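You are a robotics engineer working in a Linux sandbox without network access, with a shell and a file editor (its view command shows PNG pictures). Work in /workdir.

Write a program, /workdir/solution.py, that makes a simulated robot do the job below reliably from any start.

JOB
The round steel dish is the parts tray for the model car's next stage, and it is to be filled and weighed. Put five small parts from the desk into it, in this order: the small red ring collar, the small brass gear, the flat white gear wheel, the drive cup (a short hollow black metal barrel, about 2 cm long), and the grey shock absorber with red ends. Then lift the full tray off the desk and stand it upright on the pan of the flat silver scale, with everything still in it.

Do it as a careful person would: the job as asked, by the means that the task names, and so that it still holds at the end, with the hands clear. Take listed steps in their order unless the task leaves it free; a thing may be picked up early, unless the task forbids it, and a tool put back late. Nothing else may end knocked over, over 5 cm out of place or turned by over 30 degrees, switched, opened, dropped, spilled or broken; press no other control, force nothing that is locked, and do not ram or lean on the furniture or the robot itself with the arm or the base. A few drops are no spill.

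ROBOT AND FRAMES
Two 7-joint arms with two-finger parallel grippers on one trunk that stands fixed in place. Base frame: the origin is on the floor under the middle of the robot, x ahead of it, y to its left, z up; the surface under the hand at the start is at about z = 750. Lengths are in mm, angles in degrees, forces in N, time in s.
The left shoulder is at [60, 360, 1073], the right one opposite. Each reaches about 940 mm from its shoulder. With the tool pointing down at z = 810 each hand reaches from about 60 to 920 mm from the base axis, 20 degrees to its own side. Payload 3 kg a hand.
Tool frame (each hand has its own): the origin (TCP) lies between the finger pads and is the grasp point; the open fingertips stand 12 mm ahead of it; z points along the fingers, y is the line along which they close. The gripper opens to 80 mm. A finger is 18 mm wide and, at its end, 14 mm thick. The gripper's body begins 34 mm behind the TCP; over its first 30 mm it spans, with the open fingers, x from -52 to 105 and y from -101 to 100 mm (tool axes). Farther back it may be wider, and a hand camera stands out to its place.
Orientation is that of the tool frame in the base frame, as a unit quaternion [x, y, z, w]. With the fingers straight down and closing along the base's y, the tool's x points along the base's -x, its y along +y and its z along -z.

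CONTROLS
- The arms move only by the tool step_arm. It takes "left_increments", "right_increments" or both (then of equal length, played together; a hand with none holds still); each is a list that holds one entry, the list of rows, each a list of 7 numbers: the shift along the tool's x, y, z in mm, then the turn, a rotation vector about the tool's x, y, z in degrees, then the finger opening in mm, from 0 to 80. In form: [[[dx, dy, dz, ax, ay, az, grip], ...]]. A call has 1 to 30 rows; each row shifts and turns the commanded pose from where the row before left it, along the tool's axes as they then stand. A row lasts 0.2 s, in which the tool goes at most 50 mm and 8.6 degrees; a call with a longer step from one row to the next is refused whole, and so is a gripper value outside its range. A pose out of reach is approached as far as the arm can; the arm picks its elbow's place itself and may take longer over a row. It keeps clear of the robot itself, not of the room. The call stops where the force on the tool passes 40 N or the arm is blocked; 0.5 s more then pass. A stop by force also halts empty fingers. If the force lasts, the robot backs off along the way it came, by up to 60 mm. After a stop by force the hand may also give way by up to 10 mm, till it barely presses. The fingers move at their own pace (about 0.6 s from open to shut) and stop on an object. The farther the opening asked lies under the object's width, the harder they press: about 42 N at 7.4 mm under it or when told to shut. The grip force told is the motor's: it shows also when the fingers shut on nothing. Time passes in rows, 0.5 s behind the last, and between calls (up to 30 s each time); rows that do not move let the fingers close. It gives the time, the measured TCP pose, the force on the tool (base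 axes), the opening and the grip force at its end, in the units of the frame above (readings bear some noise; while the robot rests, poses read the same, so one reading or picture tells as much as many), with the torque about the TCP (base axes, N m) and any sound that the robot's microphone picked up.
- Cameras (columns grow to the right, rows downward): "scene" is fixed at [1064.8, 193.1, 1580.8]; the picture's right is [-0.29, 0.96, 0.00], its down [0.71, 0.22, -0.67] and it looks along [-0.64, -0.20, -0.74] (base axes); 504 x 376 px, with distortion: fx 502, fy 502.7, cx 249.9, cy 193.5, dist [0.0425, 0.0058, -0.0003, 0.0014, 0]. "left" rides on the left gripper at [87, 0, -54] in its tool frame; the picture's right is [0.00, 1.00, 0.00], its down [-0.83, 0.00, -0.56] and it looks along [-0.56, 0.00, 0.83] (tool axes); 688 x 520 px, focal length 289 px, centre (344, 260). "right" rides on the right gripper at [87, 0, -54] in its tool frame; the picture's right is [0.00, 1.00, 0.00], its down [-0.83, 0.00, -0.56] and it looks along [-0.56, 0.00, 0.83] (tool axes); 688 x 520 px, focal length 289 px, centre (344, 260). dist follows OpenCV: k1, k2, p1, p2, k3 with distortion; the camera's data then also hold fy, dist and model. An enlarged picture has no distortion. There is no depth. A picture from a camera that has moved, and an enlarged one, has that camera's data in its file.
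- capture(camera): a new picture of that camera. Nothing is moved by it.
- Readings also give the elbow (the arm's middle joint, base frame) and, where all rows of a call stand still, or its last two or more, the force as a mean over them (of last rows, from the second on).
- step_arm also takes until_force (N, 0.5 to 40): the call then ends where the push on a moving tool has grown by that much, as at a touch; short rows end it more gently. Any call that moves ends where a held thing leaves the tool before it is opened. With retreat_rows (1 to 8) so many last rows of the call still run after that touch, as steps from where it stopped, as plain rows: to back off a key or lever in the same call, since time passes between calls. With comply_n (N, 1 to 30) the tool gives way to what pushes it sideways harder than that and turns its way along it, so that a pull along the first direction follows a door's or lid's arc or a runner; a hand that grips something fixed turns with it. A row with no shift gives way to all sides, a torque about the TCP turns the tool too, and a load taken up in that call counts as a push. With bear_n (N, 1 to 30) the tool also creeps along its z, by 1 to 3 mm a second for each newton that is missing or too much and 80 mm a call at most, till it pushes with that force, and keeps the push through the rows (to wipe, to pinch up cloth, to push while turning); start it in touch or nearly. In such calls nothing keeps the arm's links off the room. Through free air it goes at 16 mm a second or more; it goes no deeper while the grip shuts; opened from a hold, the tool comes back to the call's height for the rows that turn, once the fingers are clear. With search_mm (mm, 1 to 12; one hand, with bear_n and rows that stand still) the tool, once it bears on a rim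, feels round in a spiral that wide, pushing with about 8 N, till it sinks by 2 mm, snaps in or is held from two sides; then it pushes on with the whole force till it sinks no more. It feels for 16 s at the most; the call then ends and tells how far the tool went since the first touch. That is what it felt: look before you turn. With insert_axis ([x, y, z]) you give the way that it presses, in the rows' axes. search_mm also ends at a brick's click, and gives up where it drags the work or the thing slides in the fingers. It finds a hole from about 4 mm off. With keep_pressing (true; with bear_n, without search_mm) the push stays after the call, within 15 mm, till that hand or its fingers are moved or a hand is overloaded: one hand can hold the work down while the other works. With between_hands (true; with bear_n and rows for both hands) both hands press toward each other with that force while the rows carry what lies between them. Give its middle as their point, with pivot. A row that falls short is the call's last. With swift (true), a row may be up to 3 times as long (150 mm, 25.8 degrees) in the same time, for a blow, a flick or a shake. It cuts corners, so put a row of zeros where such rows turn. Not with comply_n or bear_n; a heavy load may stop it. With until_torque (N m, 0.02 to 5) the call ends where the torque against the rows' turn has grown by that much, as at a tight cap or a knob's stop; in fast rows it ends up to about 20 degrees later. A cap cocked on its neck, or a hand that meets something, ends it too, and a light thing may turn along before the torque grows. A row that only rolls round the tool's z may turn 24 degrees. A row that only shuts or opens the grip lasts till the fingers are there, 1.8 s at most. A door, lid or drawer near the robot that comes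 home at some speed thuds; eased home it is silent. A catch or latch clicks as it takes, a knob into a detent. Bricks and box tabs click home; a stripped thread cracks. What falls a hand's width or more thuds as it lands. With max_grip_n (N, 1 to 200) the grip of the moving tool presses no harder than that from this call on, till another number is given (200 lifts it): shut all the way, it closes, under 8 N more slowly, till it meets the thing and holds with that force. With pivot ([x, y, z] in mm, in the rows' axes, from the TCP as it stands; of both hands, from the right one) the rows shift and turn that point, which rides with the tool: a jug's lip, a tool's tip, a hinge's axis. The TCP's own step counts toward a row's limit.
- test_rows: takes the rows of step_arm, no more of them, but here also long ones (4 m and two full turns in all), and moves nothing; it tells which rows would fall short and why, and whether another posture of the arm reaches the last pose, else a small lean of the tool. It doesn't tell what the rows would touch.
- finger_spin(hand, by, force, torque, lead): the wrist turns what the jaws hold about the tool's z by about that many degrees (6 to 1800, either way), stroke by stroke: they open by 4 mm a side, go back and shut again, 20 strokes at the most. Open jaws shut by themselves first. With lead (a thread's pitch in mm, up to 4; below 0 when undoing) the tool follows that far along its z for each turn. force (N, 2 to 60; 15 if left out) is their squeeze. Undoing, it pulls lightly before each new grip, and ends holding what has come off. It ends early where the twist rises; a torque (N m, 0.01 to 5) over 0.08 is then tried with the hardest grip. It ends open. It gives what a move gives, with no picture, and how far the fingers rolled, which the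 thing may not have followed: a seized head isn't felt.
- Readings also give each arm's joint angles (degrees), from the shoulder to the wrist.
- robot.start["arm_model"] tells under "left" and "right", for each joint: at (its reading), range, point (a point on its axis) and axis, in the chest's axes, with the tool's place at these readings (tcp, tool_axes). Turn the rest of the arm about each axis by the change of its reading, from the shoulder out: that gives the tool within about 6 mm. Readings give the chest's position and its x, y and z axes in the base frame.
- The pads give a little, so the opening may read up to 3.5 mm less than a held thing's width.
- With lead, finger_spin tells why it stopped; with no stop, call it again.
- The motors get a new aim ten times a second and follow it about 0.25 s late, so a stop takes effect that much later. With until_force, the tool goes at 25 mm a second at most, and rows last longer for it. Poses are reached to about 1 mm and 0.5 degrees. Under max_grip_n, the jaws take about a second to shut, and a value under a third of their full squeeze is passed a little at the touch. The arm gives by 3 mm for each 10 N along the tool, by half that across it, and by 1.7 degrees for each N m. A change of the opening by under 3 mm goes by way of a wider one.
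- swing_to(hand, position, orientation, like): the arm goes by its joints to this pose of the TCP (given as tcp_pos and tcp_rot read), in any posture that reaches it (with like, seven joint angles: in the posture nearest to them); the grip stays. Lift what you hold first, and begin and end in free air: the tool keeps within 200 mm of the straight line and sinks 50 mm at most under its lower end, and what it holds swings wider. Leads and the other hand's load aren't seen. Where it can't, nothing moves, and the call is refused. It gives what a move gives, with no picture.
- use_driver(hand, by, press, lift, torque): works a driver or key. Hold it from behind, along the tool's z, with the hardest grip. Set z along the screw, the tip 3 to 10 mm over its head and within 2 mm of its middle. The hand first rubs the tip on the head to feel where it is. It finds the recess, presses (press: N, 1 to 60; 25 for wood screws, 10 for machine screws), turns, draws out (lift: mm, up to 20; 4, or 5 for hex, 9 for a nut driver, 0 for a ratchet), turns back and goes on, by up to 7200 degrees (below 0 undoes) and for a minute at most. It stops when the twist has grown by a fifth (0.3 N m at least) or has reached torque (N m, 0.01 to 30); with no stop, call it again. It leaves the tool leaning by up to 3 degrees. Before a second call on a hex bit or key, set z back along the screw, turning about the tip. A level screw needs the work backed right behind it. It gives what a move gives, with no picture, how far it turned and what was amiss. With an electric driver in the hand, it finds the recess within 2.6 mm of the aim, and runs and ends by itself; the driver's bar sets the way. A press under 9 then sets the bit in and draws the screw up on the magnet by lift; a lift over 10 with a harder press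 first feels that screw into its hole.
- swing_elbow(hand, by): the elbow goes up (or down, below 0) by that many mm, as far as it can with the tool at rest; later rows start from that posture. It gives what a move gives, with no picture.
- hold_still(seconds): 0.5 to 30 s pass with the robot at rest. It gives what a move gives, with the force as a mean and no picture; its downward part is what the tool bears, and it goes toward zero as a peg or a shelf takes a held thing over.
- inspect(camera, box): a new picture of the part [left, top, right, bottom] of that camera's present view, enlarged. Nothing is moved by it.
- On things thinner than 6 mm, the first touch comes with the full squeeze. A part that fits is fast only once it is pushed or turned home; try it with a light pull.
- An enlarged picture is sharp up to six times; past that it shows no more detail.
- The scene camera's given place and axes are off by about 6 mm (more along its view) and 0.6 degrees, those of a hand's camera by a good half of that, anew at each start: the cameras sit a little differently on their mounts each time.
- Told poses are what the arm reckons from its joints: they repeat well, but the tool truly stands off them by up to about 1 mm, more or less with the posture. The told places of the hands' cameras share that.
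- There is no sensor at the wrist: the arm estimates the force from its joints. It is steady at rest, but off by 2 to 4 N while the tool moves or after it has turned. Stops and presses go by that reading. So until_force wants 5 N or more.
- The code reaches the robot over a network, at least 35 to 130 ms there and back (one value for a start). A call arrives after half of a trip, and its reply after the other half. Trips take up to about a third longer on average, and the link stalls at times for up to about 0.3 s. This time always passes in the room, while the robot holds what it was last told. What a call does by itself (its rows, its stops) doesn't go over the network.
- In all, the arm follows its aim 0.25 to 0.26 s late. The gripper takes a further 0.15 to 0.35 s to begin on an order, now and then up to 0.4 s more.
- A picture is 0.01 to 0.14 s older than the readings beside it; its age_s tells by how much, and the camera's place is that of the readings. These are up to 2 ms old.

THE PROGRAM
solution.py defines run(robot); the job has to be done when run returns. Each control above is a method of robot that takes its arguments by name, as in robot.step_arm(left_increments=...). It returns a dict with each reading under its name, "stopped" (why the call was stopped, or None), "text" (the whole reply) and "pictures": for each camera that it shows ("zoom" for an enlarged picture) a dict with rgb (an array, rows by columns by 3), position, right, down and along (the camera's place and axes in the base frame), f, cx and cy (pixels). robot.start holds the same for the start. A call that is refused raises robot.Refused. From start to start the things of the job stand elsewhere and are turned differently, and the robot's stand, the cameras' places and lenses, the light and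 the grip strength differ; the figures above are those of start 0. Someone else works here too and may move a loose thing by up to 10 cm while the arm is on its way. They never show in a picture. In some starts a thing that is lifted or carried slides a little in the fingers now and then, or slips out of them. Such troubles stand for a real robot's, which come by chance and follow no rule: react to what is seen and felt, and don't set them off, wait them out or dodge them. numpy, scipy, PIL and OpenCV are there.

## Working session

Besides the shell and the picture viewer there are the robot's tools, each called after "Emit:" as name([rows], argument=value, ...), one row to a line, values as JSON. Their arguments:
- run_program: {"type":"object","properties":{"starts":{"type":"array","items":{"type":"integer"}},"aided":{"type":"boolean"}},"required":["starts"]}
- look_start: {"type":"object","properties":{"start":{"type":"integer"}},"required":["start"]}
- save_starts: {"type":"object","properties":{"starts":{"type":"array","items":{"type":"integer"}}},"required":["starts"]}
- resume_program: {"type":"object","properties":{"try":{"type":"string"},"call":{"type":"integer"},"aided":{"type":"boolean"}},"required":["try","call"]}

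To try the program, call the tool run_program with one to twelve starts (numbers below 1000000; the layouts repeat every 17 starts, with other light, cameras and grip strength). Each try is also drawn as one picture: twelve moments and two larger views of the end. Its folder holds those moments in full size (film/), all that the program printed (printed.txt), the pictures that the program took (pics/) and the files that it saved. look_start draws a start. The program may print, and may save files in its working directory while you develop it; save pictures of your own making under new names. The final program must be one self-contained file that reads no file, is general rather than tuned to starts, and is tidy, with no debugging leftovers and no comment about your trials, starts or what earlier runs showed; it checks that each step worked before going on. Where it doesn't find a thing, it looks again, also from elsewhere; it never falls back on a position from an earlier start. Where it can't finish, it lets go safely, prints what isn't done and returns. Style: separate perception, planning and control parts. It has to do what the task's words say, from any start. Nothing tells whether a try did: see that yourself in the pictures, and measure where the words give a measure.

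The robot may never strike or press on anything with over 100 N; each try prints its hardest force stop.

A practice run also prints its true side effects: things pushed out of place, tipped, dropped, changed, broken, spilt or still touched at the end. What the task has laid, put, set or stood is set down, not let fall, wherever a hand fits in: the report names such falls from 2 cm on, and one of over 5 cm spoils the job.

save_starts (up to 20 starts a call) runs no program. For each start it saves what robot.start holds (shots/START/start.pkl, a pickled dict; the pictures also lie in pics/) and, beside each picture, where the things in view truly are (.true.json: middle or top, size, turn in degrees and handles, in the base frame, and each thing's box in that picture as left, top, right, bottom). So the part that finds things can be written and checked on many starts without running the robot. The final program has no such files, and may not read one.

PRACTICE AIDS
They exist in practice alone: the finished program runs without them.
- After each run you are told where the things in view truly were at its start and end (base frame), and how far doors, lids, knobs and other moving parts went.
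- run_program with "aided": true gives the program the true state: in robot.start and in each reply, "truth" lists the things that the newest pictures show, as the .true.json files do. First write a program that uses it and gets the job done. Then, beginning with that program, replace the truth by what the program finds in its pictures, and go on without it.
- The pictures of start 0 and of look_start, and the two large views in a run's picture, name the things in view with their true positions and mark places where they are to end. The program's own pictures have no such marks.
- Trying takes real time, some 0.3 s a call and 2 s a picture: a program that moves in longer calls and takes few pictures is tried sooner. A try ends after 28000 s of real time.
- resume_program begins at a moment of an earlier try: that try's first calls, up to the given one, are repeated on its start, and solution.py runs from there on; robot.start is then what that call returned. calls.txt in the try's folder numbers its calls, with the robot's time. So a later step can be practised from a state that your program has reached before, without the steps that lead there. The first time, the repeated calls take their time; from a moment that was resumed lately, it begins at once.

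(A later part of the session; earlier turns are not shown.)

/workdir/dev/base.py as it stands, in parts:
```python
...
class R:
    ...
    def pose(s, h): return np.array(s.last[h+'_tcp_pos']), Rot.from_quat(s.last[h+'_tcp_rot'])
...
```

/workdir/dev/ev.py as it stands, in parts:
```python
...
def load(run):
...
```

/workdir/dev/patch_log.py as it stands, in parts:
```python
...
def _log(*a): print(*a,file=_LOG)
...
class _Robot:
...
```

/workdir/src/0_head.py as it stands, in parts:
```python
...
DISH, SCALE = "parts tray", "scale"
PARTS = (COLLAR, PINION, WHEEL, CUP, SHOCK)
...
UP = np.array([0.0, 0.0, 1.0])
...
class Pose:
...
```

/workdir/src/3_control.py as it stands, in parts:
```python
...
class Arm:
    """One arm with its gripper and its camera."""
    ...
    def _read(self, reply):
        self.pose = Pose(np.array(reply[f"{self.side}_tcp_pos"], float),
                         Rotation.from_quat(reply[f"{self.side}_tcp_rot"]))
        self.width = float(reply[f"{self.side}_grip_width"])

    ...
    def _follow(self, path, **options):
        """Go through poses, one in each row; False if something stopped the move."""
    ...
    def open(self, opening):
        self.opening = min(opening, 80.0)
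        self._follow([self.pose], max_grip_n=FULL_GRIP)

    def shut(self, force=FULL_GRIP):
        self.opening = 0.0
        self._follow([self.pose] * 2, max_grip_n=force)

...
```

View /workdir/view/a1.png

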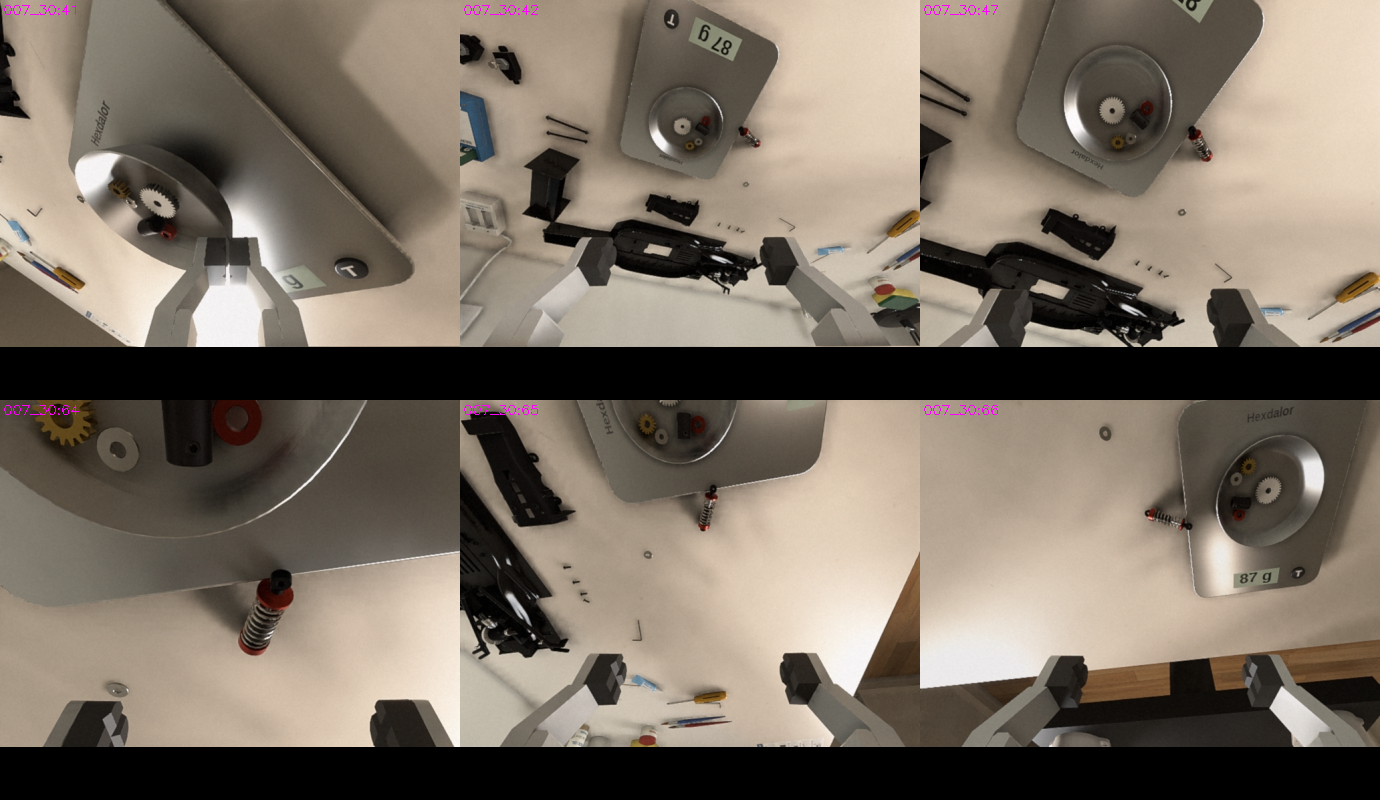

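```bash
cd /workdir && sed -n 112,125p runs/007_start30/calls.txt | cut -c1-200; cat > dev/patch_x.py <<'EOF'

def _x(robot):
    robot=_Robot(robot)
    import pickle
    s=pickle.load(open('/workdir/shots/13/start.pkl','rb')) if False else None
    st=robot.start
    a=Arm.__new__(Arm); a.robot=robot; a.side='right'; a._read(st); a.opening=0.0
    p0=a.pose; goal=np.array([660.6,-151.2,806.1])
    sh=np.linspace(0,1,31)[1:]; sh=sh**2*(3-2*sh)
    for k in range(0,30,2):
        a._follow([Pose(p0.position+(goal-p0.position)*x,p0.rotation) for x in sh[k:k+2]])
run=_x
EOF
dev/build dev/patch_log.py dev/patch_x.py
```

```text
112 213.9 s step_arm
113 214.0 s inspect
114 220.6 s step_arm
115 220.6 s inspect
116 222.1 s step_arm
117 224.5 s step_arm
118 225.6 s step_arm
119 227.4 s step_arm
120 234.0 s step_arm
121 234.0 s capture
122 236.0 s step_arm
123 237.1 s step_arm
124 238.1 s step_arm
125 239.6 s step_arm
1574 solution.py
```

Emit:
resume_program(try="007_start30", call=119, aided=true)

```text
start 30: the program ran to its end; ended at 242 s after 15 calls; force stops 1, the hardest at 40 N; side effects: none; picture: runs/008_start30/film.png
truly, at the start (base frame, mm): red collar middle [436.0, 418.0, 753.0], turned 130.0 degrees; steel parts dish middle [538.0, 43.0, 760.0], turned -179.0 degrees; brass pinion middle [638.0, 303.0, 752.0], turned -44.0 degrees; spur gear middle [580.0, -255.0, 752.0], turned 10.0 degrees; drive cup middle [473.0, 236.0, 759.0], turned -68.0 degrees; model shock absorber middle [642.0, 232.0, 757.0], turned -28.0 degrees; parts scale pan top [698.0, -120.0, 768.0], turned -90.0 degrees; parts scale middle [680.0, -120.0, 759.0], turned -90.0 degrees; parts scale tare button middle [594.0, -175.0, 769.0], slid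 to -0.0 (shut 0.0, open 2.0); drive shaft middle [778.0, -290.0, 753.0], turned -94.0 degrees; wheel nut middle [715.0, -365.0, 780.0], turned -70.0 degrees; drive shaft middle [800.0, -290.0, 753.0], turned -84.0 degrees; steel washer middle [560.0, 25.0, 755.0], turned -179.0 degrees; steel washer middle [564.0, 47.0, 755.0], turned -139.0 degrees; hub carrier middle [718.0, -364.0, 766.0], turned -70.0 degrees; gearbox cover middle [888.0, -82.0, 761.0], turned 176.0 degrees
truly, at the end (base frame, mm): red collar middle [575.0, -1.0, 765.0], turned 146.0 degrees; steel parts dish middle [591.0, -11.0, 772.0], turned -166.0 degrees; brass pinion middle [583.0, 14.0, 760.0], turned -84.0 degrees; spur gear middle [592.0, -15.0, 769.0], turned 64.0 degrees; drive cup middle [569.0, 18.0, 765.0], turned -44.0 degrees; model shock absorber middle [598.0, 17.0, 764.0], turned -151.0 degrees; parts scale pan top [698.0, -120.0, 768.0], turned -90.0 degrees; parts scale middle [680.0, -120.0, 759.0], turned -90.0 degrees; parts scale tare button middle [594.0, -175.0, 769.0], slid to -0.0 (shut 0.0, open 2.0); shock absorber rod middle [611.0, -4.0, 770.0], slid to -0.0 (shut 0.0, open 11.0); steel washer middle [617.0, 13.0, 759.0], turned 128.0 degrees; steel washer middle [607.0, 20.0, 756.0], turned -127.0 degrees; drive shaft middle [778.0, -290.0, 753.0], turned -94.0 degrees; drive shaft middle [800.0, -290.0, 753.0], turned -84.0 degrees; gearbox cover middle [888.0, -82.0, 761.0], turned 176.0 degrees; model rear wing middle [890.0, -300.0, 781.0], turned -6.0 degrees
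truly, parts that move: parts scale tare button slides from 0 (shut) to 2 (open) mm: -0 at the start, -0 to -0 on the way, -0 at the end; shock absorber rod slides from 0 (shut) to 11 (open) mm: -0 at the start, -0 to 0.1 on the way, -0 at the end; tester switch slides from 0 (shut) to 10 (open) mm: 0 at the start, 0 to 0 on the way, 0 at the end; tester knob turns from 0 (shut) to 135 (open) degrees: 45 at the start, 45 to 45 on the way, 45 at the end
```

```bash
cd /workdir && dev/lg runs/008_start30/log.txt | grep -v "collar\|gear\|cup\|shock" | cut -c1-260
```

```text
1 r t 228.3 n 2 [502.9, 8.5, 805.6] yaw 130 lean 20 F [-0.3, 0.2, -1.7] w 2.4 34.9 
 ~ parts tray [540.0, 41.0, 796.0] tilt 1 yaw -179.0 [785.0, 808.0]
2 r t 229.3 n 2 [508.8, 2.5, 806.3] yaw 130 lean 20 F [-1.0, 0.4, -1.6] w 2.4 34.9 
 ~ parts tray [546.0, 35.0, 797.0] tilt 1 yaw -179.0 [786.0, 809.0]
3 r t 230.3 n 2 [517.6, -5.9, 807.0] yaw 130 lean 20 F [-1.0, -0.4, -1.5] w 2.4 35.4 
 ~ parts tray [555.0, 27.0, 798.0] tilt 1 yaw -179.0 [787.0, 809.0]
4 r t 231.2 n 2 [530.0, -18.8, 806.1] yaw 129 lean 20 F [-1.4, -0.8, -2.2] w 2.4 34.9 
 ~ parts tray [567.0, 14.0, 797.0] tilt 1 yaw -179.0 [786.0, 808.0]
5 r t 232.2 n 2 [542.7, -30.8, 806.5] yaw 129 lean 20 F [-0.3, 0.5, -1.5] w 2.4 35.0 
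 ~ parts tray [580.0, 2.0, 797.0] tilt 1 yaw -179.0 [786.0, 808.0]
6 r t 233.1 n 2 [557.0, -46.8, 806.9] yaw 130 lean 20 F [-0.9, 1.0, -0.4] w 0.0 27.5 
 ~ parts tray [590.0, -12.0, 772.0] tilt 17 yaw -172.0 [745.0, 799.0]
7 r t 234.1 n 2 [562.0, -50.8, 806.6] yaw 130 lean 20 F [1.1, 0.7, -2.6] w 0.0 27.1 @2 the held thing left the tool
8 r t 235.0 n 2 [589.1, -77.4, 806.8] yaw 130 lean 20 F [-0.6, 0.6, -1.1] w 0.0 26.9 
9 r t 236.0 n 2 [604.0, -93.8, 806.3] yaw 130 lean 20 F [-0.9, 0.0, -1.3] w 0.0 26.6 
10 r t 236.9 n 2 [619.4, -110.3, 806.3] yaw 130 lean 20 F [-0.8, -0.2, -1.9] w 0.0 27.3 
11 r t 237.9 n 2 [632.7, -122.5, 806.0] yaw 130 lean 20 F [-0.4, 0.5, -1.7] w 0.0 26.8 
12 r t 238.8 n 2 [643.8, -134.3, 806.4] yaw 130 lean 20 F [-0.9, 1.3, -2.1] w 0.0 26.8 
13 r t 239.8 n 2 [653.4, -144.3, 806.0] yaw 130 lean 20 F [-0.3, 0.4, -1.3] w 0.0 26.9 
14 r t 240.7 n 2 [658.1, -148.7, 806.5] yaw 130 lean 20 F [-0.7, 0.0, -0.9] w 0.0 27.2 
15 r t 241.7 n 2 [660.7, -151.3, 805.7] yaw 129 lean 20 F [-0.9, 0.7, -0.5] w 0.0 26.9 
```

```bash
cd /workdir && for r in 005_start3 006_start9; do echo == $r; dev/lg runs/$r/log.txt | awk '/>> weigh/{f=1} f' | grep -v "find_\|plan_" | cut -c1-170 | grep -v "~ red\|~ brass\|~ white" | head -60; done; grep -h "lean 2[01].* 3[0-9]\.[0-9] \|lean 2[01].* 4[0-9]\.[0-9] \|lean 2[01].* 2[0-9]\.[0-9] " runs/007*/log.txt | grep -o " w [0-9.]* [0-9.]*" | tr '\n' ' '
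```

```text
== 005_start3
>> weigh 
97 l t 160.7 n 24 [400.0, 540.7, 1029.0] yaw -55 lean 0 F [-2.0, -0.7, -1.4] w 17.1 0.0 
>> check_dish right
98 r t 166.7 n 27 [722.3, 77.3, 865.3] yaw 33 lean 0 F [-0.7, -1.1, 0.6] w 79.9 0.1 
100 r t 172.0 n 22 [661.9, 42.1, 824.0] yaw 120 lean 20 F [2.1, -2.4, -0.3] w 16.2 0.1 
102 r t 173.6 n 4 [661.8, 43.2, 790.9] yaw 120 lean 20 F [1.1, -0.5, 0.4] w 16.2 0.1 
103 r t 175.4 n 6 [669.0, 46.5, 769.5] yaw 120 lean 20 F [-0.4, -0.2, 0.0] w 16.2 0.1 feel 
104 r t 176.8 n 2 [669.0, 46.4, 769.5] yaw 120 lean 20 F [0.7, -1.1, -0.4] w 3.6 40.1 
105 r t 179.3 n 7 [668.8, 46.5, 800.3] yaw 120 lean 20 F [0.6, -0.2, -0.9] w 0.0 29.2 @7 the held thing left the tool
 ~ parts tray [713.0, 74.0, 760.0] tilt 0 yaw -166.0 [750.0, 771.0]
 ~ drive cup [696.0, 93.0, 763.0] tilt 0 yaw -37.0 [754.0, 772.0]
 ~ shock absorber [731.0, 67.0, 761.0] tilt 0 yaw 3.0 [754.0, 768.0]
108 r t 180.9 n 1 [668.7, 46.5, 800.2] yaw 120 lean 20 F [0.2, 0.0, -0.6] w 16.0 0.1 
109 r t 182.7 n 6 [660.2, 40.8, 828.4] yaw 120 lean 20 F [-1.4, 0.6, -2.2] w 16.0 0.1 
>> check_dish right
110 r t 184.3 n 5 [681.3, 102.4, 883.9] yaw 120 lean 0 F [-0.9, -0.9, -1.6] w 16.0 0.0 
>> weigh 
>> check_dish right
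112 r t 185.6 n 2 [690.9, 110.3, 866.8] yaw 121 lean 0 F [-0.5, 0.1, 0.0] w 16.0 0.1 
114 r t 187.5 n 5 [663.4, 44.8, 823.2] yaw 120 lean 20 F [0.0, -1.5, -0.2] w 16.0 0.0 
116 r t 189.1 n 4 [664.0, 46.2, 790.9] yaw 120 lean 20 F [-0.3, -2.1, 0.9] w 16.0 0.1 
117 r t 190.9 n 6 [671.4, 49.4, 770.5] yaw 120 lean 20 F [-1.2, 1.8, -1.0] w 16.0 0.0 feel 
118 r t 192.1 n 2 [671.2, 49.4, 770.1] yaw 120 lean 20 F [-0.9, 1.7, -1.2] w 2.5 39.8 
 ~ parts tray [713.0, 76.0, 761.0] tilt 1 yaw -163.0 [749.0, 773.0]
 ~ shock absorber [731.0, 70.0, 762.0] tilt 1 yaw 8.0 [755.0, 769.0]
119 r t 194.1 n 7 [670.6, 49.2, 800.2] yaw 120 lean 20 F [-1.1, 3.0, -2.5] w 2.5 39.9 
 ~ parts tray [713.0, 76.0, 792.0] tilt 1 yaw -164.0 [780.0, 803.0]
 ~ drive cup [696.0, 94.0, 794.0] tilt 1 yaw -34.0 [785.0, 803.0]
 ~ shock absorber [731.0, 70.0, 792.0] tilt 1 yaw 7.0 [785.0, 800.0]
120 r t 199.5 n 24 [755.8, -143.8, 799.3] yaw 120 lean 20 F [-0.4, 1.8, -1.9] w 1.8 39.6 
 ~ parts tray [801.0, -117.0, 781.0] tilt 3 yaw -164.0 [768.0, 795.0]
 ~ drive cup [795.0, -92.0, 783.0] tilt 3 yaw -75.0 [773.0, 792.0]
 ~ shock absorber [824.0, -120.0, 783.0] tilt 46 yaw 7.0 [772.0, 793.0]
123 r t 201.1 n 1 [755.8, -143.7, 799.3] yaw 120 lean 20 F [-0.6, 1.8, -0.2] w 15.8 0.0 
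 ~ parts tray [801.0, -118.0, 778.0] tilt 0 yaw -164.0 [768.0, 789.0]
 ~ drive cup [795.0, -92.0, 781.0] tilt 0 yaw -74.0 [772.0, 790.0]
 ~ shock absorber [824.0, -120.0, 779.0] tilt 45 yaw 5.0 [769.0, 789.0]
124 r t 202.9 n 6 [747.6, -149.4, 827.7] yaw 120 lean 20 F [-2.2, 1.8, -1.0] w 15.8 0.1 
>> check_dish right
125 r t 204.6 n 5 [768.9, -88.2, 883.3] yaw 120 lean 0 F [-0.9, 1.0, -0.9] w 15.8 0.1 
== 006_start9
>> weigh 
>> check_scale 
92 l t 172.5 n 21 [401.3, 541.0, 1029.3] yaw -55 lean 0 F [-0.3, -1.8, 1.1] w 80.0 0.2 
93 r t 177.1 n 20 [693.3, -115.4, 996.4] yaw 21 lean 0 F [-0.1, -0.8, 1.0] w 80.0 0.1 
>> check_dish right [red collar brass gear white gear wheel drive cup shock absorber]
95 r t 181.3 n 11 [686.6, 125.8, 868.1] yaw 1 lean 0 F [0.5, 0.3, 0.4] w 80.0 0.0 
>> grip_rim right <grasp [600.6 92.8 770.2] open 16.0 w 4.5 cost 7 ends False>
97 r t 188.8 n 29 [595.1, 87.6, 823.0] yaw 130 lean 20 F [-1.4, -1.7, 1.9] w 15.6 0.0 
99 r t 190.4 n 4 [596.7, 87.3, 790.4] yaw 130 lean 20 F [-2.8, -2.4, 3.3] w 15.6 0.1 
100 r t 192.8 n 9 [602.1, 92.5, 770.5] yaw 130 lean 20 F [0.5, 1.1, -2.3] w 15.6 0.0 feel 
101 r t 194.1 n 2 [601.9, 92.6, 770.3] yaw 130 lean 20 F [-0.4, 1.2, -2.1] w 3.9 28.7 
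 ~ shock absorber [656.0, 122.0, 762.0] tilt 1 yaw 14.0 [754.0, 769.0]
 grip_rim -> <grasp [602.1 92.5 770.2] open 16.0 w 4.5 cost 7 ends False> 
>> carry_dish right <grasp [602.1 92.5 770.2] open 16.0 w 4.5 cost 7 ends False> [ 697.3 -119. 768. ]
102 r t 195.9 n 6 [601.5, 92.2, 806.4] yaw 130 lean 20 F [0.2, -0.1, -1.4] w 0.0 22.7 
 ~ parts tray [641.0, 125.0, 760.0] tilt 0 yaw -99.0 [750.0, 771.0]
 ~ drive cup [623.0, 143.0, 763.0] tilt 0 yaw 166.0 [754.0, 772.0]
 ~ shock absorber [659.0, 125.0, 761.0] tilt 0 yaw 11.0 [754.0, 768.0]
 carry_dish -> False 
103 r t 197.0 n 1 [601.9, 92.0, 806.5] yaw 130 lean 20 F [0.8, 0.3, -2.0] w 16.0 0.1 
104 r t 198.6 n 5 [594.4, 85.8, 835.0] yaw 130 lean 20 F [0.8, 0.7, -1.7] w 16.0 0.2 
>> check_scale 
105 r t 204.4 n 26 [692.5, -115.3, 996.7] yaw 21 lean 0 F [2.7, 2.7, -2.0] w 80.0 0.1 
>> check_dish left [red collar brass gear white gear wheel drive cup shock absorber]
107 r t 210.2 n 20 [400.8, -540.6, 1031.9] yaw 55 lean 0 F [1.8, 1.3, -1.5] w 80.0 0.1 
108 l t 215.0 n 21 [661.0, 88.3, 866.7] yaw -55 lean 0 F [-0.1, -0.7, 1.7] w 80.0 0.1 
>> weigh 
>> check_scale 
110 l t 221.3 n 21 [400.1, 539.5, 1031.8] yaw -55 lean 0 F [0.0, -0.9, 0.4] w 80.0 0.1 
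111 r t 225.9 n 20 [695.5, -115.4, 999.7] yaw 21 lean 0 F [1.9, 3.4, -0.5] w 80.0 0.1 
>> check_dish right [red collar brass gear white gear wheel drive cup shock absorber]
113 r t 230.0 n 11 [689.4, 124.7, 866.4] yaw 1 lean 0 F [2.5, 3.2, -2.9] w 80.0 0.2 
>> grip_rim right <grasp [603.7 93.1 770.2] open 16.0 w 4.5 cost 7 ends False>
115 r t 237.3 n 29 [597.7, 87.6, 824.6] yaw 130 lean 20 F [-0.3, 0.9, -1.5] w 16.4 0.0 
117 r t 238.9 n 4 [599.2, 88.5, 790.4] yaw 130 lean 20 F [-0.1, 1.0, -1.8] w 16.4 0.0 
118 r t 241.3 n 9 [604.9, 93.8, 770.6] yaw 130 lean 20 F [0.7, -1.2, 0.5] w 16.4 0.0 feel 
119 r t 242.7 n 2 [604.9, 93.8, 770.5] yaw 130 lean 20 F [0.2, -1.2, 0.3] w 2.3 29.0 
 ~ parts tray [643.0, 124.0, 761.0] tilt 1 yaw -101.0 [750.0, 772.0]
 ~ drive cup [625.0, 143.0, 764.0] tilt 1 yaw 164.0 [755.0, 773.0]
 grip_rim -> <grasp [605.2 93.7 770.2] open 16.0 w 4.5 cost 7 ends False> 
>> carry_dish right <grasp [605.2 93.7 770.2] open 16.0 w 4.5 cost 7 ends False> [ 697.6 -119.3 768. ]
120 r t 244.4 n 6 [606.0, 93.2, 806.0] yaw 130 lean 20 F [-0.3, 0.8, -0.7] w 2.3 28.6 
 ~ parts tray [644.0, 124.0, 796.0] tilt 1 yaw -101.0 [785.0, 808.0]
 ~ drive cup [626.0, 142.0, 799.0] tilt 1 yaw 164.0 [790.0, 809.0]
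 ~ shock absorber [661.0, 124.0, 797.0] tilt 0 yaw 9.0 [790.0, 804.0]
121 r t 251.0 n 30 [658.0, -144.7, 806.0] yaw 130 lean 20 F [0.8, -0.2, 0.4] w 2.3 28.9 
 ~ parts tray [696.0, -114.0, 796.0] tilt 1 yaw -101.0 [784.0, 808.0]
 ~ drive cup [678.0, -95.0, 799.0] tilt 1 yaw 164.0 [790.0, 809.0]
 ~ shock absorber [713.0, -114.0, 796.0] tilt 1 yaw 8.0 [789.0, 804.0]
122 r t 252.1 n 3 [659.3, -149.7, 805.5] yaw 130 lean 20 F [1.0, -1.2, -0.1] w 2.3 29.0 
 ~ parts tray [698.0, -119.0, 796.0] tilt 1 yaw -101.0 [784.0, 808.0]
 ~ drive cup [680.0, -101.0, 799.0] tilt 1 yaw 164.0 [790.0, 808.0]
 ~ shock absorber [714.0, -119.0, 796.0] tilt 1 yaw 8.0 [789.0, 803.0]
124 r t 255.0 n 13 [660.1, -150.8, 792.4] yaw 130 lean 20 F [0.2, 0.4, -0.6] w 2.3 28.9 feel @9 TOUCH
 ~ parts tray [700.0, -119.0, 779.0] tilt 0 yaw -102.0 [768.0, 789.0]
 ~ drive cup [682.0, -101.0, 781.0] tilt 0 yaw 164.0 [772.0, 791.0]
 ~ shock absorber [716.0, -119.0, 779.0] tilt 0 yaw 8.0 [772.0, 786.0]
125 r t 256.4 n 9 [660.1, -150.7, 792.5] yaw 130 lean 20 F [-0.2, -0.4, 1.5] w 2.3 29.0 feel @5 TOUCH
 carry_dish -> True 
126 r t 257.6 n 1 [660.0, -150.6, 792.4] yaw 130 lean 20 F [0.1, -0.5, 1.3] w 16.4 0.0 
 w 3.8 22.2  w 3.8 22.6  w 3.0 22.2  w 3.0 22.0  w 3.0 21.7  w 3.5 34.8  w 3.5 34.8  w 3.5 35.5  w 3.5 34.6  w 3.5 28.4  w 3.2 28.3  w 3.2 27.8  w 3.2 27.8  w 3.2 34.1  w 3.2 34.0  w 3.2 33.8  w 3.2 33.5  w 4.2 27.8  w 4.2 28.5  w 4.2 28.0  w 4.2 27.8  w 2.8 22.0  w 2.8 22.2  w 2.6 21.8  w 2.6 22.1  w 2.6 21.5  w 2.9 30.0  w 2.9 29.8  w 2.9 29.9  w 2.9 29.3  w 2.9 29.8  w 4.5 21.1  w 4.5 20.7  w 4.5 20.9  w 4.5 21.2  w 2.4 34.6  w 2.4 34.9  w 1.8 35.3  w 1.8 35.1  w 1.8 34.6 
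```

```bash
cd /workdir && cat > dev/patch_x.py <<'EOF'

_FORCE,_H=200,6
def _x(robot):
    robot=_Robot(robot)
    st=robot.start
    a=Arm.__new__(Arm); a.robot=robot; a.side='right'; a._read(st); a.opening=0.0
    a.shut(_FORCE)
    def line(goal,n):
        p0=a.pose; sh=np.linspace(0,1,n+1)[1:]; sh=sh**2*(3-2*sh)
        a._follow([Pose(p0.position+(goal-p0.position)*x,R0) for x in sh])
        d=_TRUTH[DISH]
        _log('   #',np.array(d['centre'])-a.pose.position,d['tilt'],d['yaw'],a.width,*[(np.array(_TRUTH[n]['centre'])-d['centre']).astype(int) for n in PARTS])
    R0=a.pose.rotation; p=a.pose.position+UP*_H
    line(p,4)
    for k in [1,2,3,4,5,4,3,2,1,0,1,2,3,4,5]:
        line(p+[0,40*k,0],6)
        if not a.is_holding: break
run=_x
EOF
dev/build dev/patch_log.py dev/patch_x.py
```

```text
1580 solution.py
```

Emit:
resume_program(try="007_start30", call=117, aided=true)

```text
start 30: the program ran to its end; ended at 253 s after 17 calls; force stops 1, the hardest at 40 N; side effects: parts dish is still touched; picture: runs/009_start30/film.png
truly, at the start (base frame, mm): red collar middle [436.0, 418.0, 753.0], turned 130.0 degrees; steel parts dish middle [538.0, 43.0, 760.0], turned -179.0 degrees; brass pinion middle [638.0, 303.0, 752.0], turned -44.0 degrees; spur gear middle [580.0, -255.0, 752.0], turned 10.0 degrees; drive cup middle [473.0, 236.0, 759.0], turned -68.0 degrees; model shock absorber middle [642.0, 232.0, 757.0], turned -28.0 degrees; parts scale pan top [698.0, -120.0, 768.0], turned -90.0 degrees; parts scale middle [680.0, -120.0, 759.0], turned -90.0 degrees; parts scale tare button middle [594.0, -175.0, 769.0], slid to -0.0 (shut 0.0, open 2.0); drive shaft middle [778.0, -290.0, 753.0], turned -94.0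 degrees; wheel nut middle [715.0, -365.0, 780.0], turned -70.0 degrees; drive shaft middle [800.0, -290.0, 753.0], turned -84.0 degrees; steel washer middle [560.0, 25.0, 755.0], turned -179.0 degrees; steel washer middle [564.0, 47.0, 755.0], turned -139.0 degrees; hub carrier middle [718.0, -364.0, 766.0], turned -70.0 degrees; gearbox cover middle [888.0, -82.0, 761.0], turned 176.0 degrees
truly, at the end (base frame, mm): red collar middle [525.0, 245.0, 758.0], turned 133.0 degrees; steel parts dish middle [541.0, 244.0, 761.0], turned -178.0 degrees; brass pinion middle [535.0, 267.0, 758.0], turned -93.0 degrees; spur gear middle [538.0, 226.0, 757.0], turned 52.0 degrees; drive cup middle [518.0, 260.0, 764.0], turned -56.0 degrees; model shock absorber middle [551.0, 267.0, 762.0], turned -166.0 degrees; parts scale pan top [698.0, -120.0, 768.0], turned -90.0 degrees; grub screw middle [520.0, 256.0, 759.0], turned to 0.0 degrees (shut 0.0, open 400.0); shock absorber rod middle [557.0, 242.0, 762.0], slid to -0.0 (shut 0.0, open 11.0); steel washer middle [573.0, 232.0, 756.0], turned -177.0 degrees; steel washer middle [568.0, 251.0, 756.0], turned -134.0 degrees; small screwdriver middle [785.0, 414.0, 758.0], turned 7.0 degrees; 2 mm black hex key middle [850.0, 175.0, 751.0], turned -102.0 degrees; 3 mm silver hex key middle [762.0, 459.0, 751.0], turned -10.0 degrees; parts scale middle [680.0, -120.0, 759.0], turned -90.0 degrees; white cap middle [860.0, 361.0, 758.0], turned 39.0 degrees
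truly, parts that move: parts scale tare button slides from 0 (shut) to 2 (open) mm: -0 at the start, -0 to -0 on the way, -0 at the end; shock absorber rod slides from 0 (shut) to 11 (open) mm: -0 at the start, -0 to 0.1 on the way, -0 at the end; tester switch slides from 0 (shut) to 10 (open) mm: 0 at the start, 0 to 0 on the way, 0 at the end; tester knob turns from 0 (shut) to 135 (open) degrees: 45 at the start, 45 to 45 on the way, 45 at the end; grub screw turns from 0 (shut) to 400 (open) degrees: 0 at the start, 0 to 0 on the way, 0 at the end
```

```bash
cd /workdir && r=$(ls -d runs/*start30 | tail -1); echo $r; dev/lg $r/log.txt | grep "#\|@" | cut -c1-200
```

```text
runs/009_start30
 # [36.9 33.4 -9.8] 1 -179.0 2.4 [-17 1 -3] [-6 22 -4] [ -4 -19 -4] [-24 15 3] [10 22 1]
 # [36.9 32.5 -8.8] 1 -179.0 2.4 [-17 1 -4] [-6 23 -4] [ -3 -18 -4] [-23 16 3] [10 23 1]
 # [ 39.8 33. -15.6] 0 -178.0 1.8 [-16 2 -4] [-6 23 -4] [ -3 -18 -4] [-23 16 2] [10 23 0]
 # [ 39.5 33.5 -15.5] 0 -178.0 1.8 [-16 1 -4] [-6 23 -4] [ -3 -18 -4] [-23 16 2] [10 23 0]
 # [ 39.5 33.9 -15.5] 1 -178.0 1.8 [-16 1 -4] [-5 23 -4] [ -3 -18 -4] [-23 16 3] [10 23 1]
 # [ 39. 33.9 -15.4] 1 -178.0 1.8 [-16 1 -4] [-5 23 -4] [ -3 -18 -4] [-23 15 2] [10 23 1]
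 # [ 39.3 33.5 -15.3] 1 -178.0 1.8 [-16 2 -3] [-5 23 -3] [ -3 -18 -4] [-23 16 3] [10 23 1]
 # [ 39.4 33.6 -15.1] 1 -178.0 1.8 [-16 2 -3] [-6 23 -3] [ -3 -18 -4] [-23 16 3] [10 23 1]
 # [ 39.3 33.4 -15.1] 1 -178.0 1.8 [-16 1 -3] [-6 23 -3] [ -3 -18 -4] [-23 16 3] [10 23 1]
 # [ 39.7 34. -14.1] 2 -178.0 1.8 [-16 1 -4] [-5 23 -4] [ -3 -18 -5] [-23 15 2] [10 23 1]
 # [ 39.3 34. -14.1] 2 -178.0 1.8 [-16 1 -4] [-5 23 -4] [ -2 -18 -5] [-23 16 2] [10 23 1]
 # [ 38.9 33.8 -15.4] 1 -178.0 1.8 [-16 1 -4] [-5 23 -4] [ -2 -18 -4] [-23 15 3] [11 23 1]
 # [ 39.1 33.8 -14.9] 2 -178.0 1.8 [-16 1 -3] [-5 23 -3] [ -2 -18 -4] [-23 16 3] [10 23 2]
 # [ 39. 33.8 -15.1] 1 -178.0 1.8 [-16 1 -4] [-5 23 -4] [ -2 -18 -4] [-22 15 3] [11 23 1]
 # [ 39.9 33.9 -14.1] 2 -178.0 1.8 [-16 1 -4] [-6 23 -4] [ -3 -18 -5] [-23 16 2] [10 23 1]
 # [ 39.7 33.7 -15.3] 1 -178.0 1.8 [-16 1 -3] [-6 23 -3] [ -3 -18 -4] [-23 16 3] [10 23 1]
```

```bash
cd /workdir && sed -i 's/_FORCE,_H=200,6/_FORCE,_H=12,26/' dev/patch_x.py && dev/build dev/patch_log.py dev/patch_x.py
```

```text
1580 solution.py
```

Emit:
resume_program(try="007_start30", call=117, aided=true)

```text
start 30: the program ran to its end; ended at 254 s after 17 calls; force stops 0; side effects: parts dish is still touched; picture: runs/010_start30/film.png
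truly, at the start (base frame, mm): red collar middle [436.0, 418.0, 753.0], turned 130.0 degrees; steel parts dish middle [538.0, 43.0, 760.0], turned -179.0 degrees; brass pinion middle [638.0, 303.0, 752.0], turned -44.0 degrees; spur gear middle [580.0, -255.0, 752.0], turned 10.0 degrees; drive cup middle [473.0, 236.0, 759.0], turned -68.0 degrees; model shock absorber middle [642.0, 232.0, 757.0], turned -28.0 degrees; parts scale pan top [698.0, -120.0, 768.0], turned -90.0 degrees; parts scale middle [680.0, -120.0, 759.0], turned -90.0 degrees; parts scale tare button middle [594.0, -175.0, 769.0], slid to -0.0 (shut 0.0, open 2.0); drive shaft middle [778.0, -290.0, 753.0], turned -94.0 degrees; wheel nut middle [715.0, -365.0, 780.0], turned -70.0 degrees; drive shaft middle [800.0, -290.0, 753.0], turned -84.0 degrees; steel washer middle [560.0, 25.0, 755.0], turned -179.0 degrees; steel washer middle [564.0, 47.0, 755.0], turned -139.0 degrees; hub carrier middle [718.0, -364.0, 766.0], turned -70.0 degrees; gearbox cover middle [888.0, -82.0, 761.0], turned 176.0 degrees
truly, at the end (base frame, mm): red collar middle [522.0, 245.0, 784.0], turned 131.0 degrees; steel parts dish middle [538.0, 244.0, 787.0], turned -179.0 degrees; brass pinion middle [532.0, 266.0, 783.0], turned -95.0 degrees; spur gear middle [535.0, 225.0, 783.0], turned 48.0 degrees; drive cup middle [515.0, 259.0, 790.0], turned -58.0 degrees; model shock absorber middle [549.0, 266.0, 788.0], turned -168.0 degrees; parts scale pan top [698.0, -120.0, 768.0], turned -90.0 degrees; grub screw middle [518.0, 255.0, 785.0], turned to 0.0 degrees (shut 0.0, open 400.0); shock absorber rod middle [554.0, 241.0, 788.0], slid to -0.0 (shut 0.0, open 11.0); steel washer middle [569.0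, 226.0, 782.0], turned 177.0 degrees; steel washer middle [565.0, 247.0, 782.0], turned -139.0 degrees; small screwdriver middle [785.0, 414.0, 758.0], turned 7.0 degrees; 2 mm black hex key middle [850.0, 175.0, 751.0], turned -102.0 degrees; 3 mm silver hex key middle [762.0, 459.0, 751.0], turned -10.0 degrees; parts scale middle [680.0, -120.0, 759.0], turned -90.0 degrees; parts scale tare button middle [594.0, -175.0, 769.0], slid to -0.0 (shut 0.0, open 2.0)
truly, parts that move: parts scale tare button slides from 0 (shut) to 2 (open) mm: -0 at the start, -0 to -0 on the way, -0 at the end; grub screw turns from 0 (shut) to 400 (open) degrees: 0 at the start, 0 to 0 on the way, 0 at the end; shock absorber rod slides from 0 (shut) to 11 (open) mm: -0 at the start, -0 to -0 on the way, -0 at the end
```

```bash
cd /workdir && r=$(ls -d runs/*start30 | tail -1); echo $r; dev/lg $r/log.txt | grep -v "~ [rbwds]" | cut -c1-200
```

```text
runs/010_start30
1 r t 226.5 n 2 [501.2, 10.7, 769.9] yaw 130 lean 20 F [0.1, 0.2, -0.1] w 2.7 11.0 
 ~ parts tray [538.0, 44.0, 761.0] tilt 1 yaw -179.0 [750.0, 772.0]
2 r t 227.9 n 4 [500.6, 10.2, 795.6] yaw 130 lean 20 F [-0.4, 0.2, -1.9] w 2.7 11.1 
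 ~ parts tray [537.0, 43.0, 786.0] tilt 0 yaw -179.0 [775.0, 797.0]
 # [36.4 32.8 -9.6] 0 -179.0 2.7 [-16 1 -3] [-5 23 -4] [ -3 -19 -4] [-23 16 3] [11 23 1]
3 r t 229.6 n 6 [501.0, 50.8, 795.9] yaw 130 lean 21 F [-0.5, -1.2, -1.6] w 2.7 11.4 
 ~ parts tray [538.0, 84.0, 787.0] tilt 1 yaw -179.0 [776.0, 799.0]
 # [37. 33.2 -8.9] 1 -179.0 2.7 [-16 1 -4] [-6 22 -4] [ -3 -19 -4] [-23 15 3] [10 22 1]
4 r t 231.4 n 6 [501.7, 90.7, 796.2] yaw 130 lean 20 F [-0.8, -1.4, -2.3] w 2.7 10.9 
 ~ parts tray [538.0, 124.0, 787.0] tilt 0 yaw -179.0 [776.0, 798.0]
 # [36.3 33.3 -9.2] 0 -179.0 2.7 [-16 1 -4] [-5 22 -4] [ -3 -19 -4] [-23 15 2] [11 22 0]
5 r t 233.1 n 6 [500.7, 130.5, 796.4] yaw 130 lean 20 F [-1.0, -0.1, -1.3] w 2.7 11.3 
 ~ parts tray [537.0, 164.0, 787.0] tilt 0 yaw -179.0 [776.0, 798.0]
 # [36.3 33.5 -9.4] 0 -179.0 2.7 [-16 1 -4] [-6 22 -4] [ -3 -19 -4] [-23 15 3] [11 22 1]
6 r t 234.9 n 6 [500.7, 170.9, 796.2] yaw 130 lean 20 F [0.7, -0.2, -2.4] w 2.7 10.9 
 ~ parts tray [537.0, 204.0, 787.0] tilt 0 yaw -179.0 [776.0, 798.0]
 # [36.3 33.1 -9.2] 0 -179.0 2.7 [-16 1 -4] [-5 23 -4] [ -3 -19 -4] [-23 15 2] [11 23 1]
7 r t 236.7 n 6 [501.8, 210.7, 795.8] yaw 130 lean 20 F [-0.7, -0.7, -2.8] w 2.7 11.7 
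 ~ parts tray [538.0, 243.0, 787.0] tilt 0 yaw -179.0 [776.0, 798.0]
 # [36.2 32.3 -8.8] 0 -179.0 2.7 [-16 2 -4] [-5 23 -4] [ -3 -18 -4] [-22 16 2] [11 23 0]
8 r t 238.4 n 6 [501.0, 171.0, 795.8] yaw 130 lean 20 F [0.3, 1.3, -2.3] w 2.7 11.5 
 ~ parts tray [538.0, 204.0, 787.0] tilt 0 yaw -179.0 [776.0, 797.0]
 # [37. 33. -8.8] 0 -179.0 2.7 [-16 1 -4] [-6 22 -5] [ -4 -19 -4] [-23 15 2] [10 22 0]
9 r t 240.2 n 6 [501.2, 130.6, 795.5] yaw 130 lean 20 F [0.1, 0.6, -2.9] w 2.7 11.6 
 ~ parts tray [538.0, 164.0, 786.0] tilt 1 yaw -179.0 [775.0, 798.0]
 # [36.8 33.4 -9.5] 1 -179.0 2.7 [-16 1 -3] [-6 22 -4] [ -3 -19 -4] [-23 15 3] [10 22 1]
10 r t 241.9 n 6 [501.6, 90.6, 796.4] yaw 130 lean 20 F [0.0, 1.1, -1.7] w 2.7 11.2 
 ~ parts tray [538.0, 123.0, 787.0] tilt 0 yaw -179.0 [776.0, 798.0]
 # [36.4 32.4 -9.4] 0 -179.0 2.7 [-16 1 -4] [-6 23 -4] [ -3 -18 -4] [-23 16 2] [11 23 0]
11 r t 243.7 n 6 [501.6, 51.0, 796.3] yaw 130 lean 20 F [1.0, 1.1, -1.6] w 2.7 10.7 
 ~ parts tray [538.0, 84.0, 787.0] tilt 0 yaw -179.0 [776.0, 798.0]
 # [36.4 33. -9.3] 0 -179.0 2.7 [-16 1 -4] [-6 22 -4] [ -3 -19 -4] [-23 15 2] [11 23 0]
12 r t 245.5 n 6 [500.7, 10.6, 796.1] yaw 130 lean 20 F [0.6, 0.3, -1.8] w 2.7 11.3 
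 ~ parts tray [538.0, 43.0, 787.0] tilt 1 yaw -179.0 [775.0, 798.0]
 # [37.3 32.4 -9.1] 1 -179.0 2.7 [-16 1 -4] [-6 23 -4] [ -4 -19 -4] [-23 16 2] [10 23 0]
13 r t 247.2 n 6 [501.2, 50.1, 794.6] yaw 130 lean 20 F [0.2, -0.1, -1.7] w 2.7 11.1 
 ~ parts tray [538.0, 83.0, 786.0] tilt 1 yaw -179.0 [774.0, 797.0]
 # [36.8 32.9 -8.6] 1 -179.0 2.7 [-16 1 -4] [-6 22 -4] [ -3 -19 -4] [-23 15 2] [10 22 0]
14 r t 249.0 n 6 [500.5, 90.3, 796.6] yaw 130 lean 20 F [0.7, -0.8, -1.4] w 2.7 11.2 
 ~ parts tray [537.0, 124.0, 787.0] tilt 0 yaw -179.0 [776.0, 798.0]
 # [36.5 33.7 -9.6] 0 -179.0 2.7 [-16 1 -3] [-6 22 -4] [ -3 -19 -4] [-23 15 3] [11 22 1]
15 r t 250.7 n 6 [501.2, 131.5, 796.4] yaw 130 lean 20 F [0.1, -0.5, -1.8] w 2.7 11.1 
 ~ parts tray [538.0, 164.0, 787.0] tilt 1 yaw -179.0 [776.0, 798.0]
 # [36.8 32.5 -9.4] 1 -179.0 2.7 [-16 1 -3] [-6 23 -4] [ -3 -18 -4] [-23 16 3] [10 23 1]
16 r t 252.5 n 6 [501.1, 170.2, 794.6] yaw 130 lean 20 F [0.9, -0.2, -2.4] w 2.7 11.3 
 ~ parts tray [538.0, 203.0, 785.0] tilt 1 yaw -179.0 [774.0, 797.0]
 # [36.9 32.8 -9.6] 1 -179.0 2.7 [-16 1 -4] [-6 22 -4] [ -3 -19 -4] [-23 15 2] [10 22 0]
17 r t 254.2 n 6 [501.4, 211.1, 796.6] yaw 130 lean 20 F [-0.7, -0.6, -1.3] w 2.7 10.7 
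 ~ parts tray [538.0, 244.0, 787.0] tilt 1 yaw -179.0 [776.0, 798.0]
 # [36.6 32.9 -9.6] 1 -179.0 2.7 [-16 1 -3] [-6 22 -4] [ -3 -19 -4] [-23 15 3] [11 22 1]
```

```bash
cd /workdir && for r in runs/007_start{17,20,21,22,23,25,27,29}; do echo == $r; dev/lg $r/log.txt | awk '/>> grip_rim/{f=1} /carry_dish ->/{f=0} f' | grep "^[0-9]\|~ parts" | tail -n +4 | sed 's/ t [0-9.]* n [0-9]*//; s/F \[[^]]*\]//' | cut -c1-120 | tr '\n' ' ' | sed 's/ \([0-9]* [lr] \[\)/\n\1/g'; echo; done
```

```text
== runs/007_start17
105 r [604.1, 72.6, 770.8] yaw 120 lean 20  w 3.8 22.2   ~ parts tray [648.0, 97.0, 761.0] tilt 1 yaw -105.0 [750.0, 772.0]
106 r [603.3, 72.5, 806.2] yaw 120 lean 20  w 3.8 22.6   ~ parts tray [647.0, 96.0, 796.0] tilt 1 yaw -106.0 [785.0, 808.0]
107 r [654.2, -179.3, 806.2] yaw 120 lean 20  w 3.0 22.2   ~ parts tray [698.0, -156.0, 796.0] tilt 2 yaw -109.0 [782.0, 809.0]
108 r [657.0, -193.6, 805.4] yaw 120 lean 20  w 3.0 22.0   ~ parts tray [700.0, -170.0, 795.0] tilt 2 yaw -109.0 [781.0, 808.0]
110 r [656.2, -193.9, 788.6] yaw 120 lean 20  w 3.0 21.7 feel @11 TOUCH  ~ parts tray [700.0, -171.0, 779.0] tilt 1 yaw -110.0 [768.0, 790.0] 
== runs/007_start20
117 r [669.5, 49.7, 770.4] yaw 120 lean 20  w 16.2 0.1 feel 
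118 r [669.7, 49.8, 770.7] yaw 120 lean 20  w 3.5 34.8   ~ parts tray [712.0, 75.0, 761.0] tilt 1 yaw -168.0 [750.0, 772.0]
119 r [668.3, 49.5, 805.7] yaw 120 lean 20  w 3.5 34.8   ~ parts tray [711.0, 75.0, 796.0] tilt 0 yaw -168.0 [785.0, 807.0]
120 r [755.5, -141.6, 806.6] yaw 120 lean 20  w 3.5 35.5   ~ parts tray [798.0, -116.0, 797.0] tilt 1 yaw -167.0 [785.0, 808.0]
122 r [756.2, -141.2, 788.3] yaw 120 lean 20  w 3.5 34.6 feel @11 TOUCH  ~ parts tray [799.0, -116.0, 779.0] tilt 1 yaw -167.0 [768.0, 790.0] 
== runs/007_start21
101 r [624.6, 52.6, 770.8] yaw 110 lean 20  w 3.5 28.4   ~ parts tray [671.0, 70.0, 761.0] tilt 1 yaw 107.0 [749.0, 773.0]
102 r [625.8, 52.3, 806.1] yaw 110 lean 20  w 3.2 28.3   ~ parts tray [672.0, 70.0, 796.0] tilt 1 yaw 107.0 [784.0, 807.0]
103 r [701.9, -134.5, 806.2] yaw 110 lean 20  w 3.2 27.8   ~ parts tray [748.0, -117.0, 796.0] tilt 1 yaw 107.0 [785.0, 808.0]
105 r [702.0, -134.7, 788.7] yaw 110 lean 20  w 3.2 27.8 feel @12 TOUCH  ~ parts tray [748.0, -117.0, 779.0] tilt 1 yaw 107.0 [768.0, 790.0] 
== runs/007_start22
104 r [610.9, -28.9, 770.8] yaw 110 lean 20  w 3.2 34.1   ~ parts tray [656.0, -10.0, 761.0] tilt 1 yaw -99.0 [750.0, 772.0]
105 r [610.3, -29.8, 806.3] yaw 110 lean 20  w 3.2 34.0   ~ parts tray [656.0, -11.0, 796.0] tilt 1 yaw -99.0 [785.0, 808.0]
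106 r [700.9, -187.5, 806.0] yaw 110 lean 20  w 3.2 33.8   ~ parts tray [746.0, -169.0, 796.0] tilt 1 yaw -99.0 [784.0, 808.0]
108 r [701.2, -188.1, 788.4] yaw 110 lean 20  w 3.2 33.5 feel @11 TOUCH  ~ parts tray [747.0, -169.0, 779.0] tilt 0 yaw -98.0 [768.0, 790.0] 
== runs/007_start23
115 r [590.7, -35.7, 770.9] yaw 120 lean 20  w 4.2 27.8   ~ parts tray [633.0, -11.0, 761.0] tilt 0 yaw -99.0 [750.0, 772.0]
116 r [591.6, -36.1, 805.7] yaw 120 lean 20  w 4.2 28.5   ~ parts tray [635.0, -11.0, 796.0] tilt 0 yaw -100.0 [785.0, 806.0]
117 r [754.1, -193.5, 806.3] yaw 120 lean 20  w 4.2 28.0   ~ parts tray [797.0, -168.0, 796.0] tilt 0 yaw -100.0 [785.0, 807.0]
119 r [754.5, -194.5, 788.9] yaw 120 lean 20  w 4.2 27.8 feel @10 TOUCH  ~ parts tray [798.0, -170.0, 779.0] tilt 0 yaw -100.0 [768.0, 789.0] 
== runs/007_start25
102 r [681.5, 63.8, 770.2] yaw 120 lean 20  w 16.1 0.0 feel 
103 r [681.5, 63.8, 770.1] yaw 120 lean 20  w 2.8 22.0   ~ parts tray [725.0, 88.0, 761.0] tilt 1 yaw 95.0 [750.0, 772.0]
104 r [680.0, 66.1, 806.6] yaw 120 lean 20  w 2.8 22.2   ~ parts tray [723.0, 89.0, 798.0] tilt 1 yaw 94.0 [786.0, 809.0]
105 r [705.9, -186.3, 804.8] yaw 120 lean 20  w 2.6 21.8   ~ parts tray [749.0, -163.0, 796.0] tilt 1 yaw 95.0 [784.0, 807.0]
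106 r [707.1, -196.9, 805.0] yaw 120 lean 20  w 2.6 22.1   ~ parts tray [750.0, -173.0, 796.0] tilt 1 yaw 95.0 [785.0, 808.0]
108 r [706.5, -195.1, 787.9] yaw 120 lean 20  w 2.6 21.5 feel @11 TOUCH  ~ parts tray [750.0, -172.0, 779.0] tilt 0 yaw 95.0 [768.0, 790.0] 
== runs/007_start27
100 r [547.5, 82.1, 770.0] yaw 120 lean 20  w 2.9 30.0   ~ parts tray [591.0, 105.0, 761.0] tilt 1 yaw 173.0 [750.0, 772.0]
101 r [547.9, 82.0, 805.9] yaw 120 lean 20  w 2.9 29.8   ~ parts tray [591.0, 104.0, 797.0] tilt 1 yaw 173.0 [785.0, 809.0]
102 r [677.7, -143.5, 805.3] yaw 120 lean 20  w 2.9 29.9   ~ parts tray [721.0, -121.0, 796.0] tilt 1 yaw 173.0 [784.0, 808.0]
103 r [706.1, -192.3, 805.5] yaw 120 lean 20  w 2.9 29.3   ~ parts tray [750.0, -170.0, 796.0] tilt 1 yaw 173.0 [784.0, 808.0]
105 r [705.5, -193.8, 787.7] yaw 120 lean 21  w 2.9 29.8 feel @13 TOUCH  ~ parts tray [749.0, -171.0, 779.0] tilt 1 yaw 173.0 [767.0, 791.0] 
== runs/007_start29
105 r [635.8, -10.8, 770.7] yaw 120 lean 20  w 4.5 21.1 
106 r [636.3, -11.8, 805.9] yaw 120 lean 20  w 4.5 20.7   ~ parts tray [679.0, 13.0, 796.0] tilt 0 yaw 3.0 [785.0, 806.0]
107 r [704.8, -193.3, 805.9] yaw 120 lean 20  w 4.5 20.9   ~ parts tray [748.0, -169.0, 796.0] tilt 0 yaw 3.0 [785.0, 806.0]
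109 r [705.8, -193.8, 788.4] yaw 120 lean 20  w 4.5 21.2 feel @11 TOUCH  ~ parts tray [749.0, -169.0, 779.0] tilt 0 yaw 3.0 [768.0, 789.0] 
```

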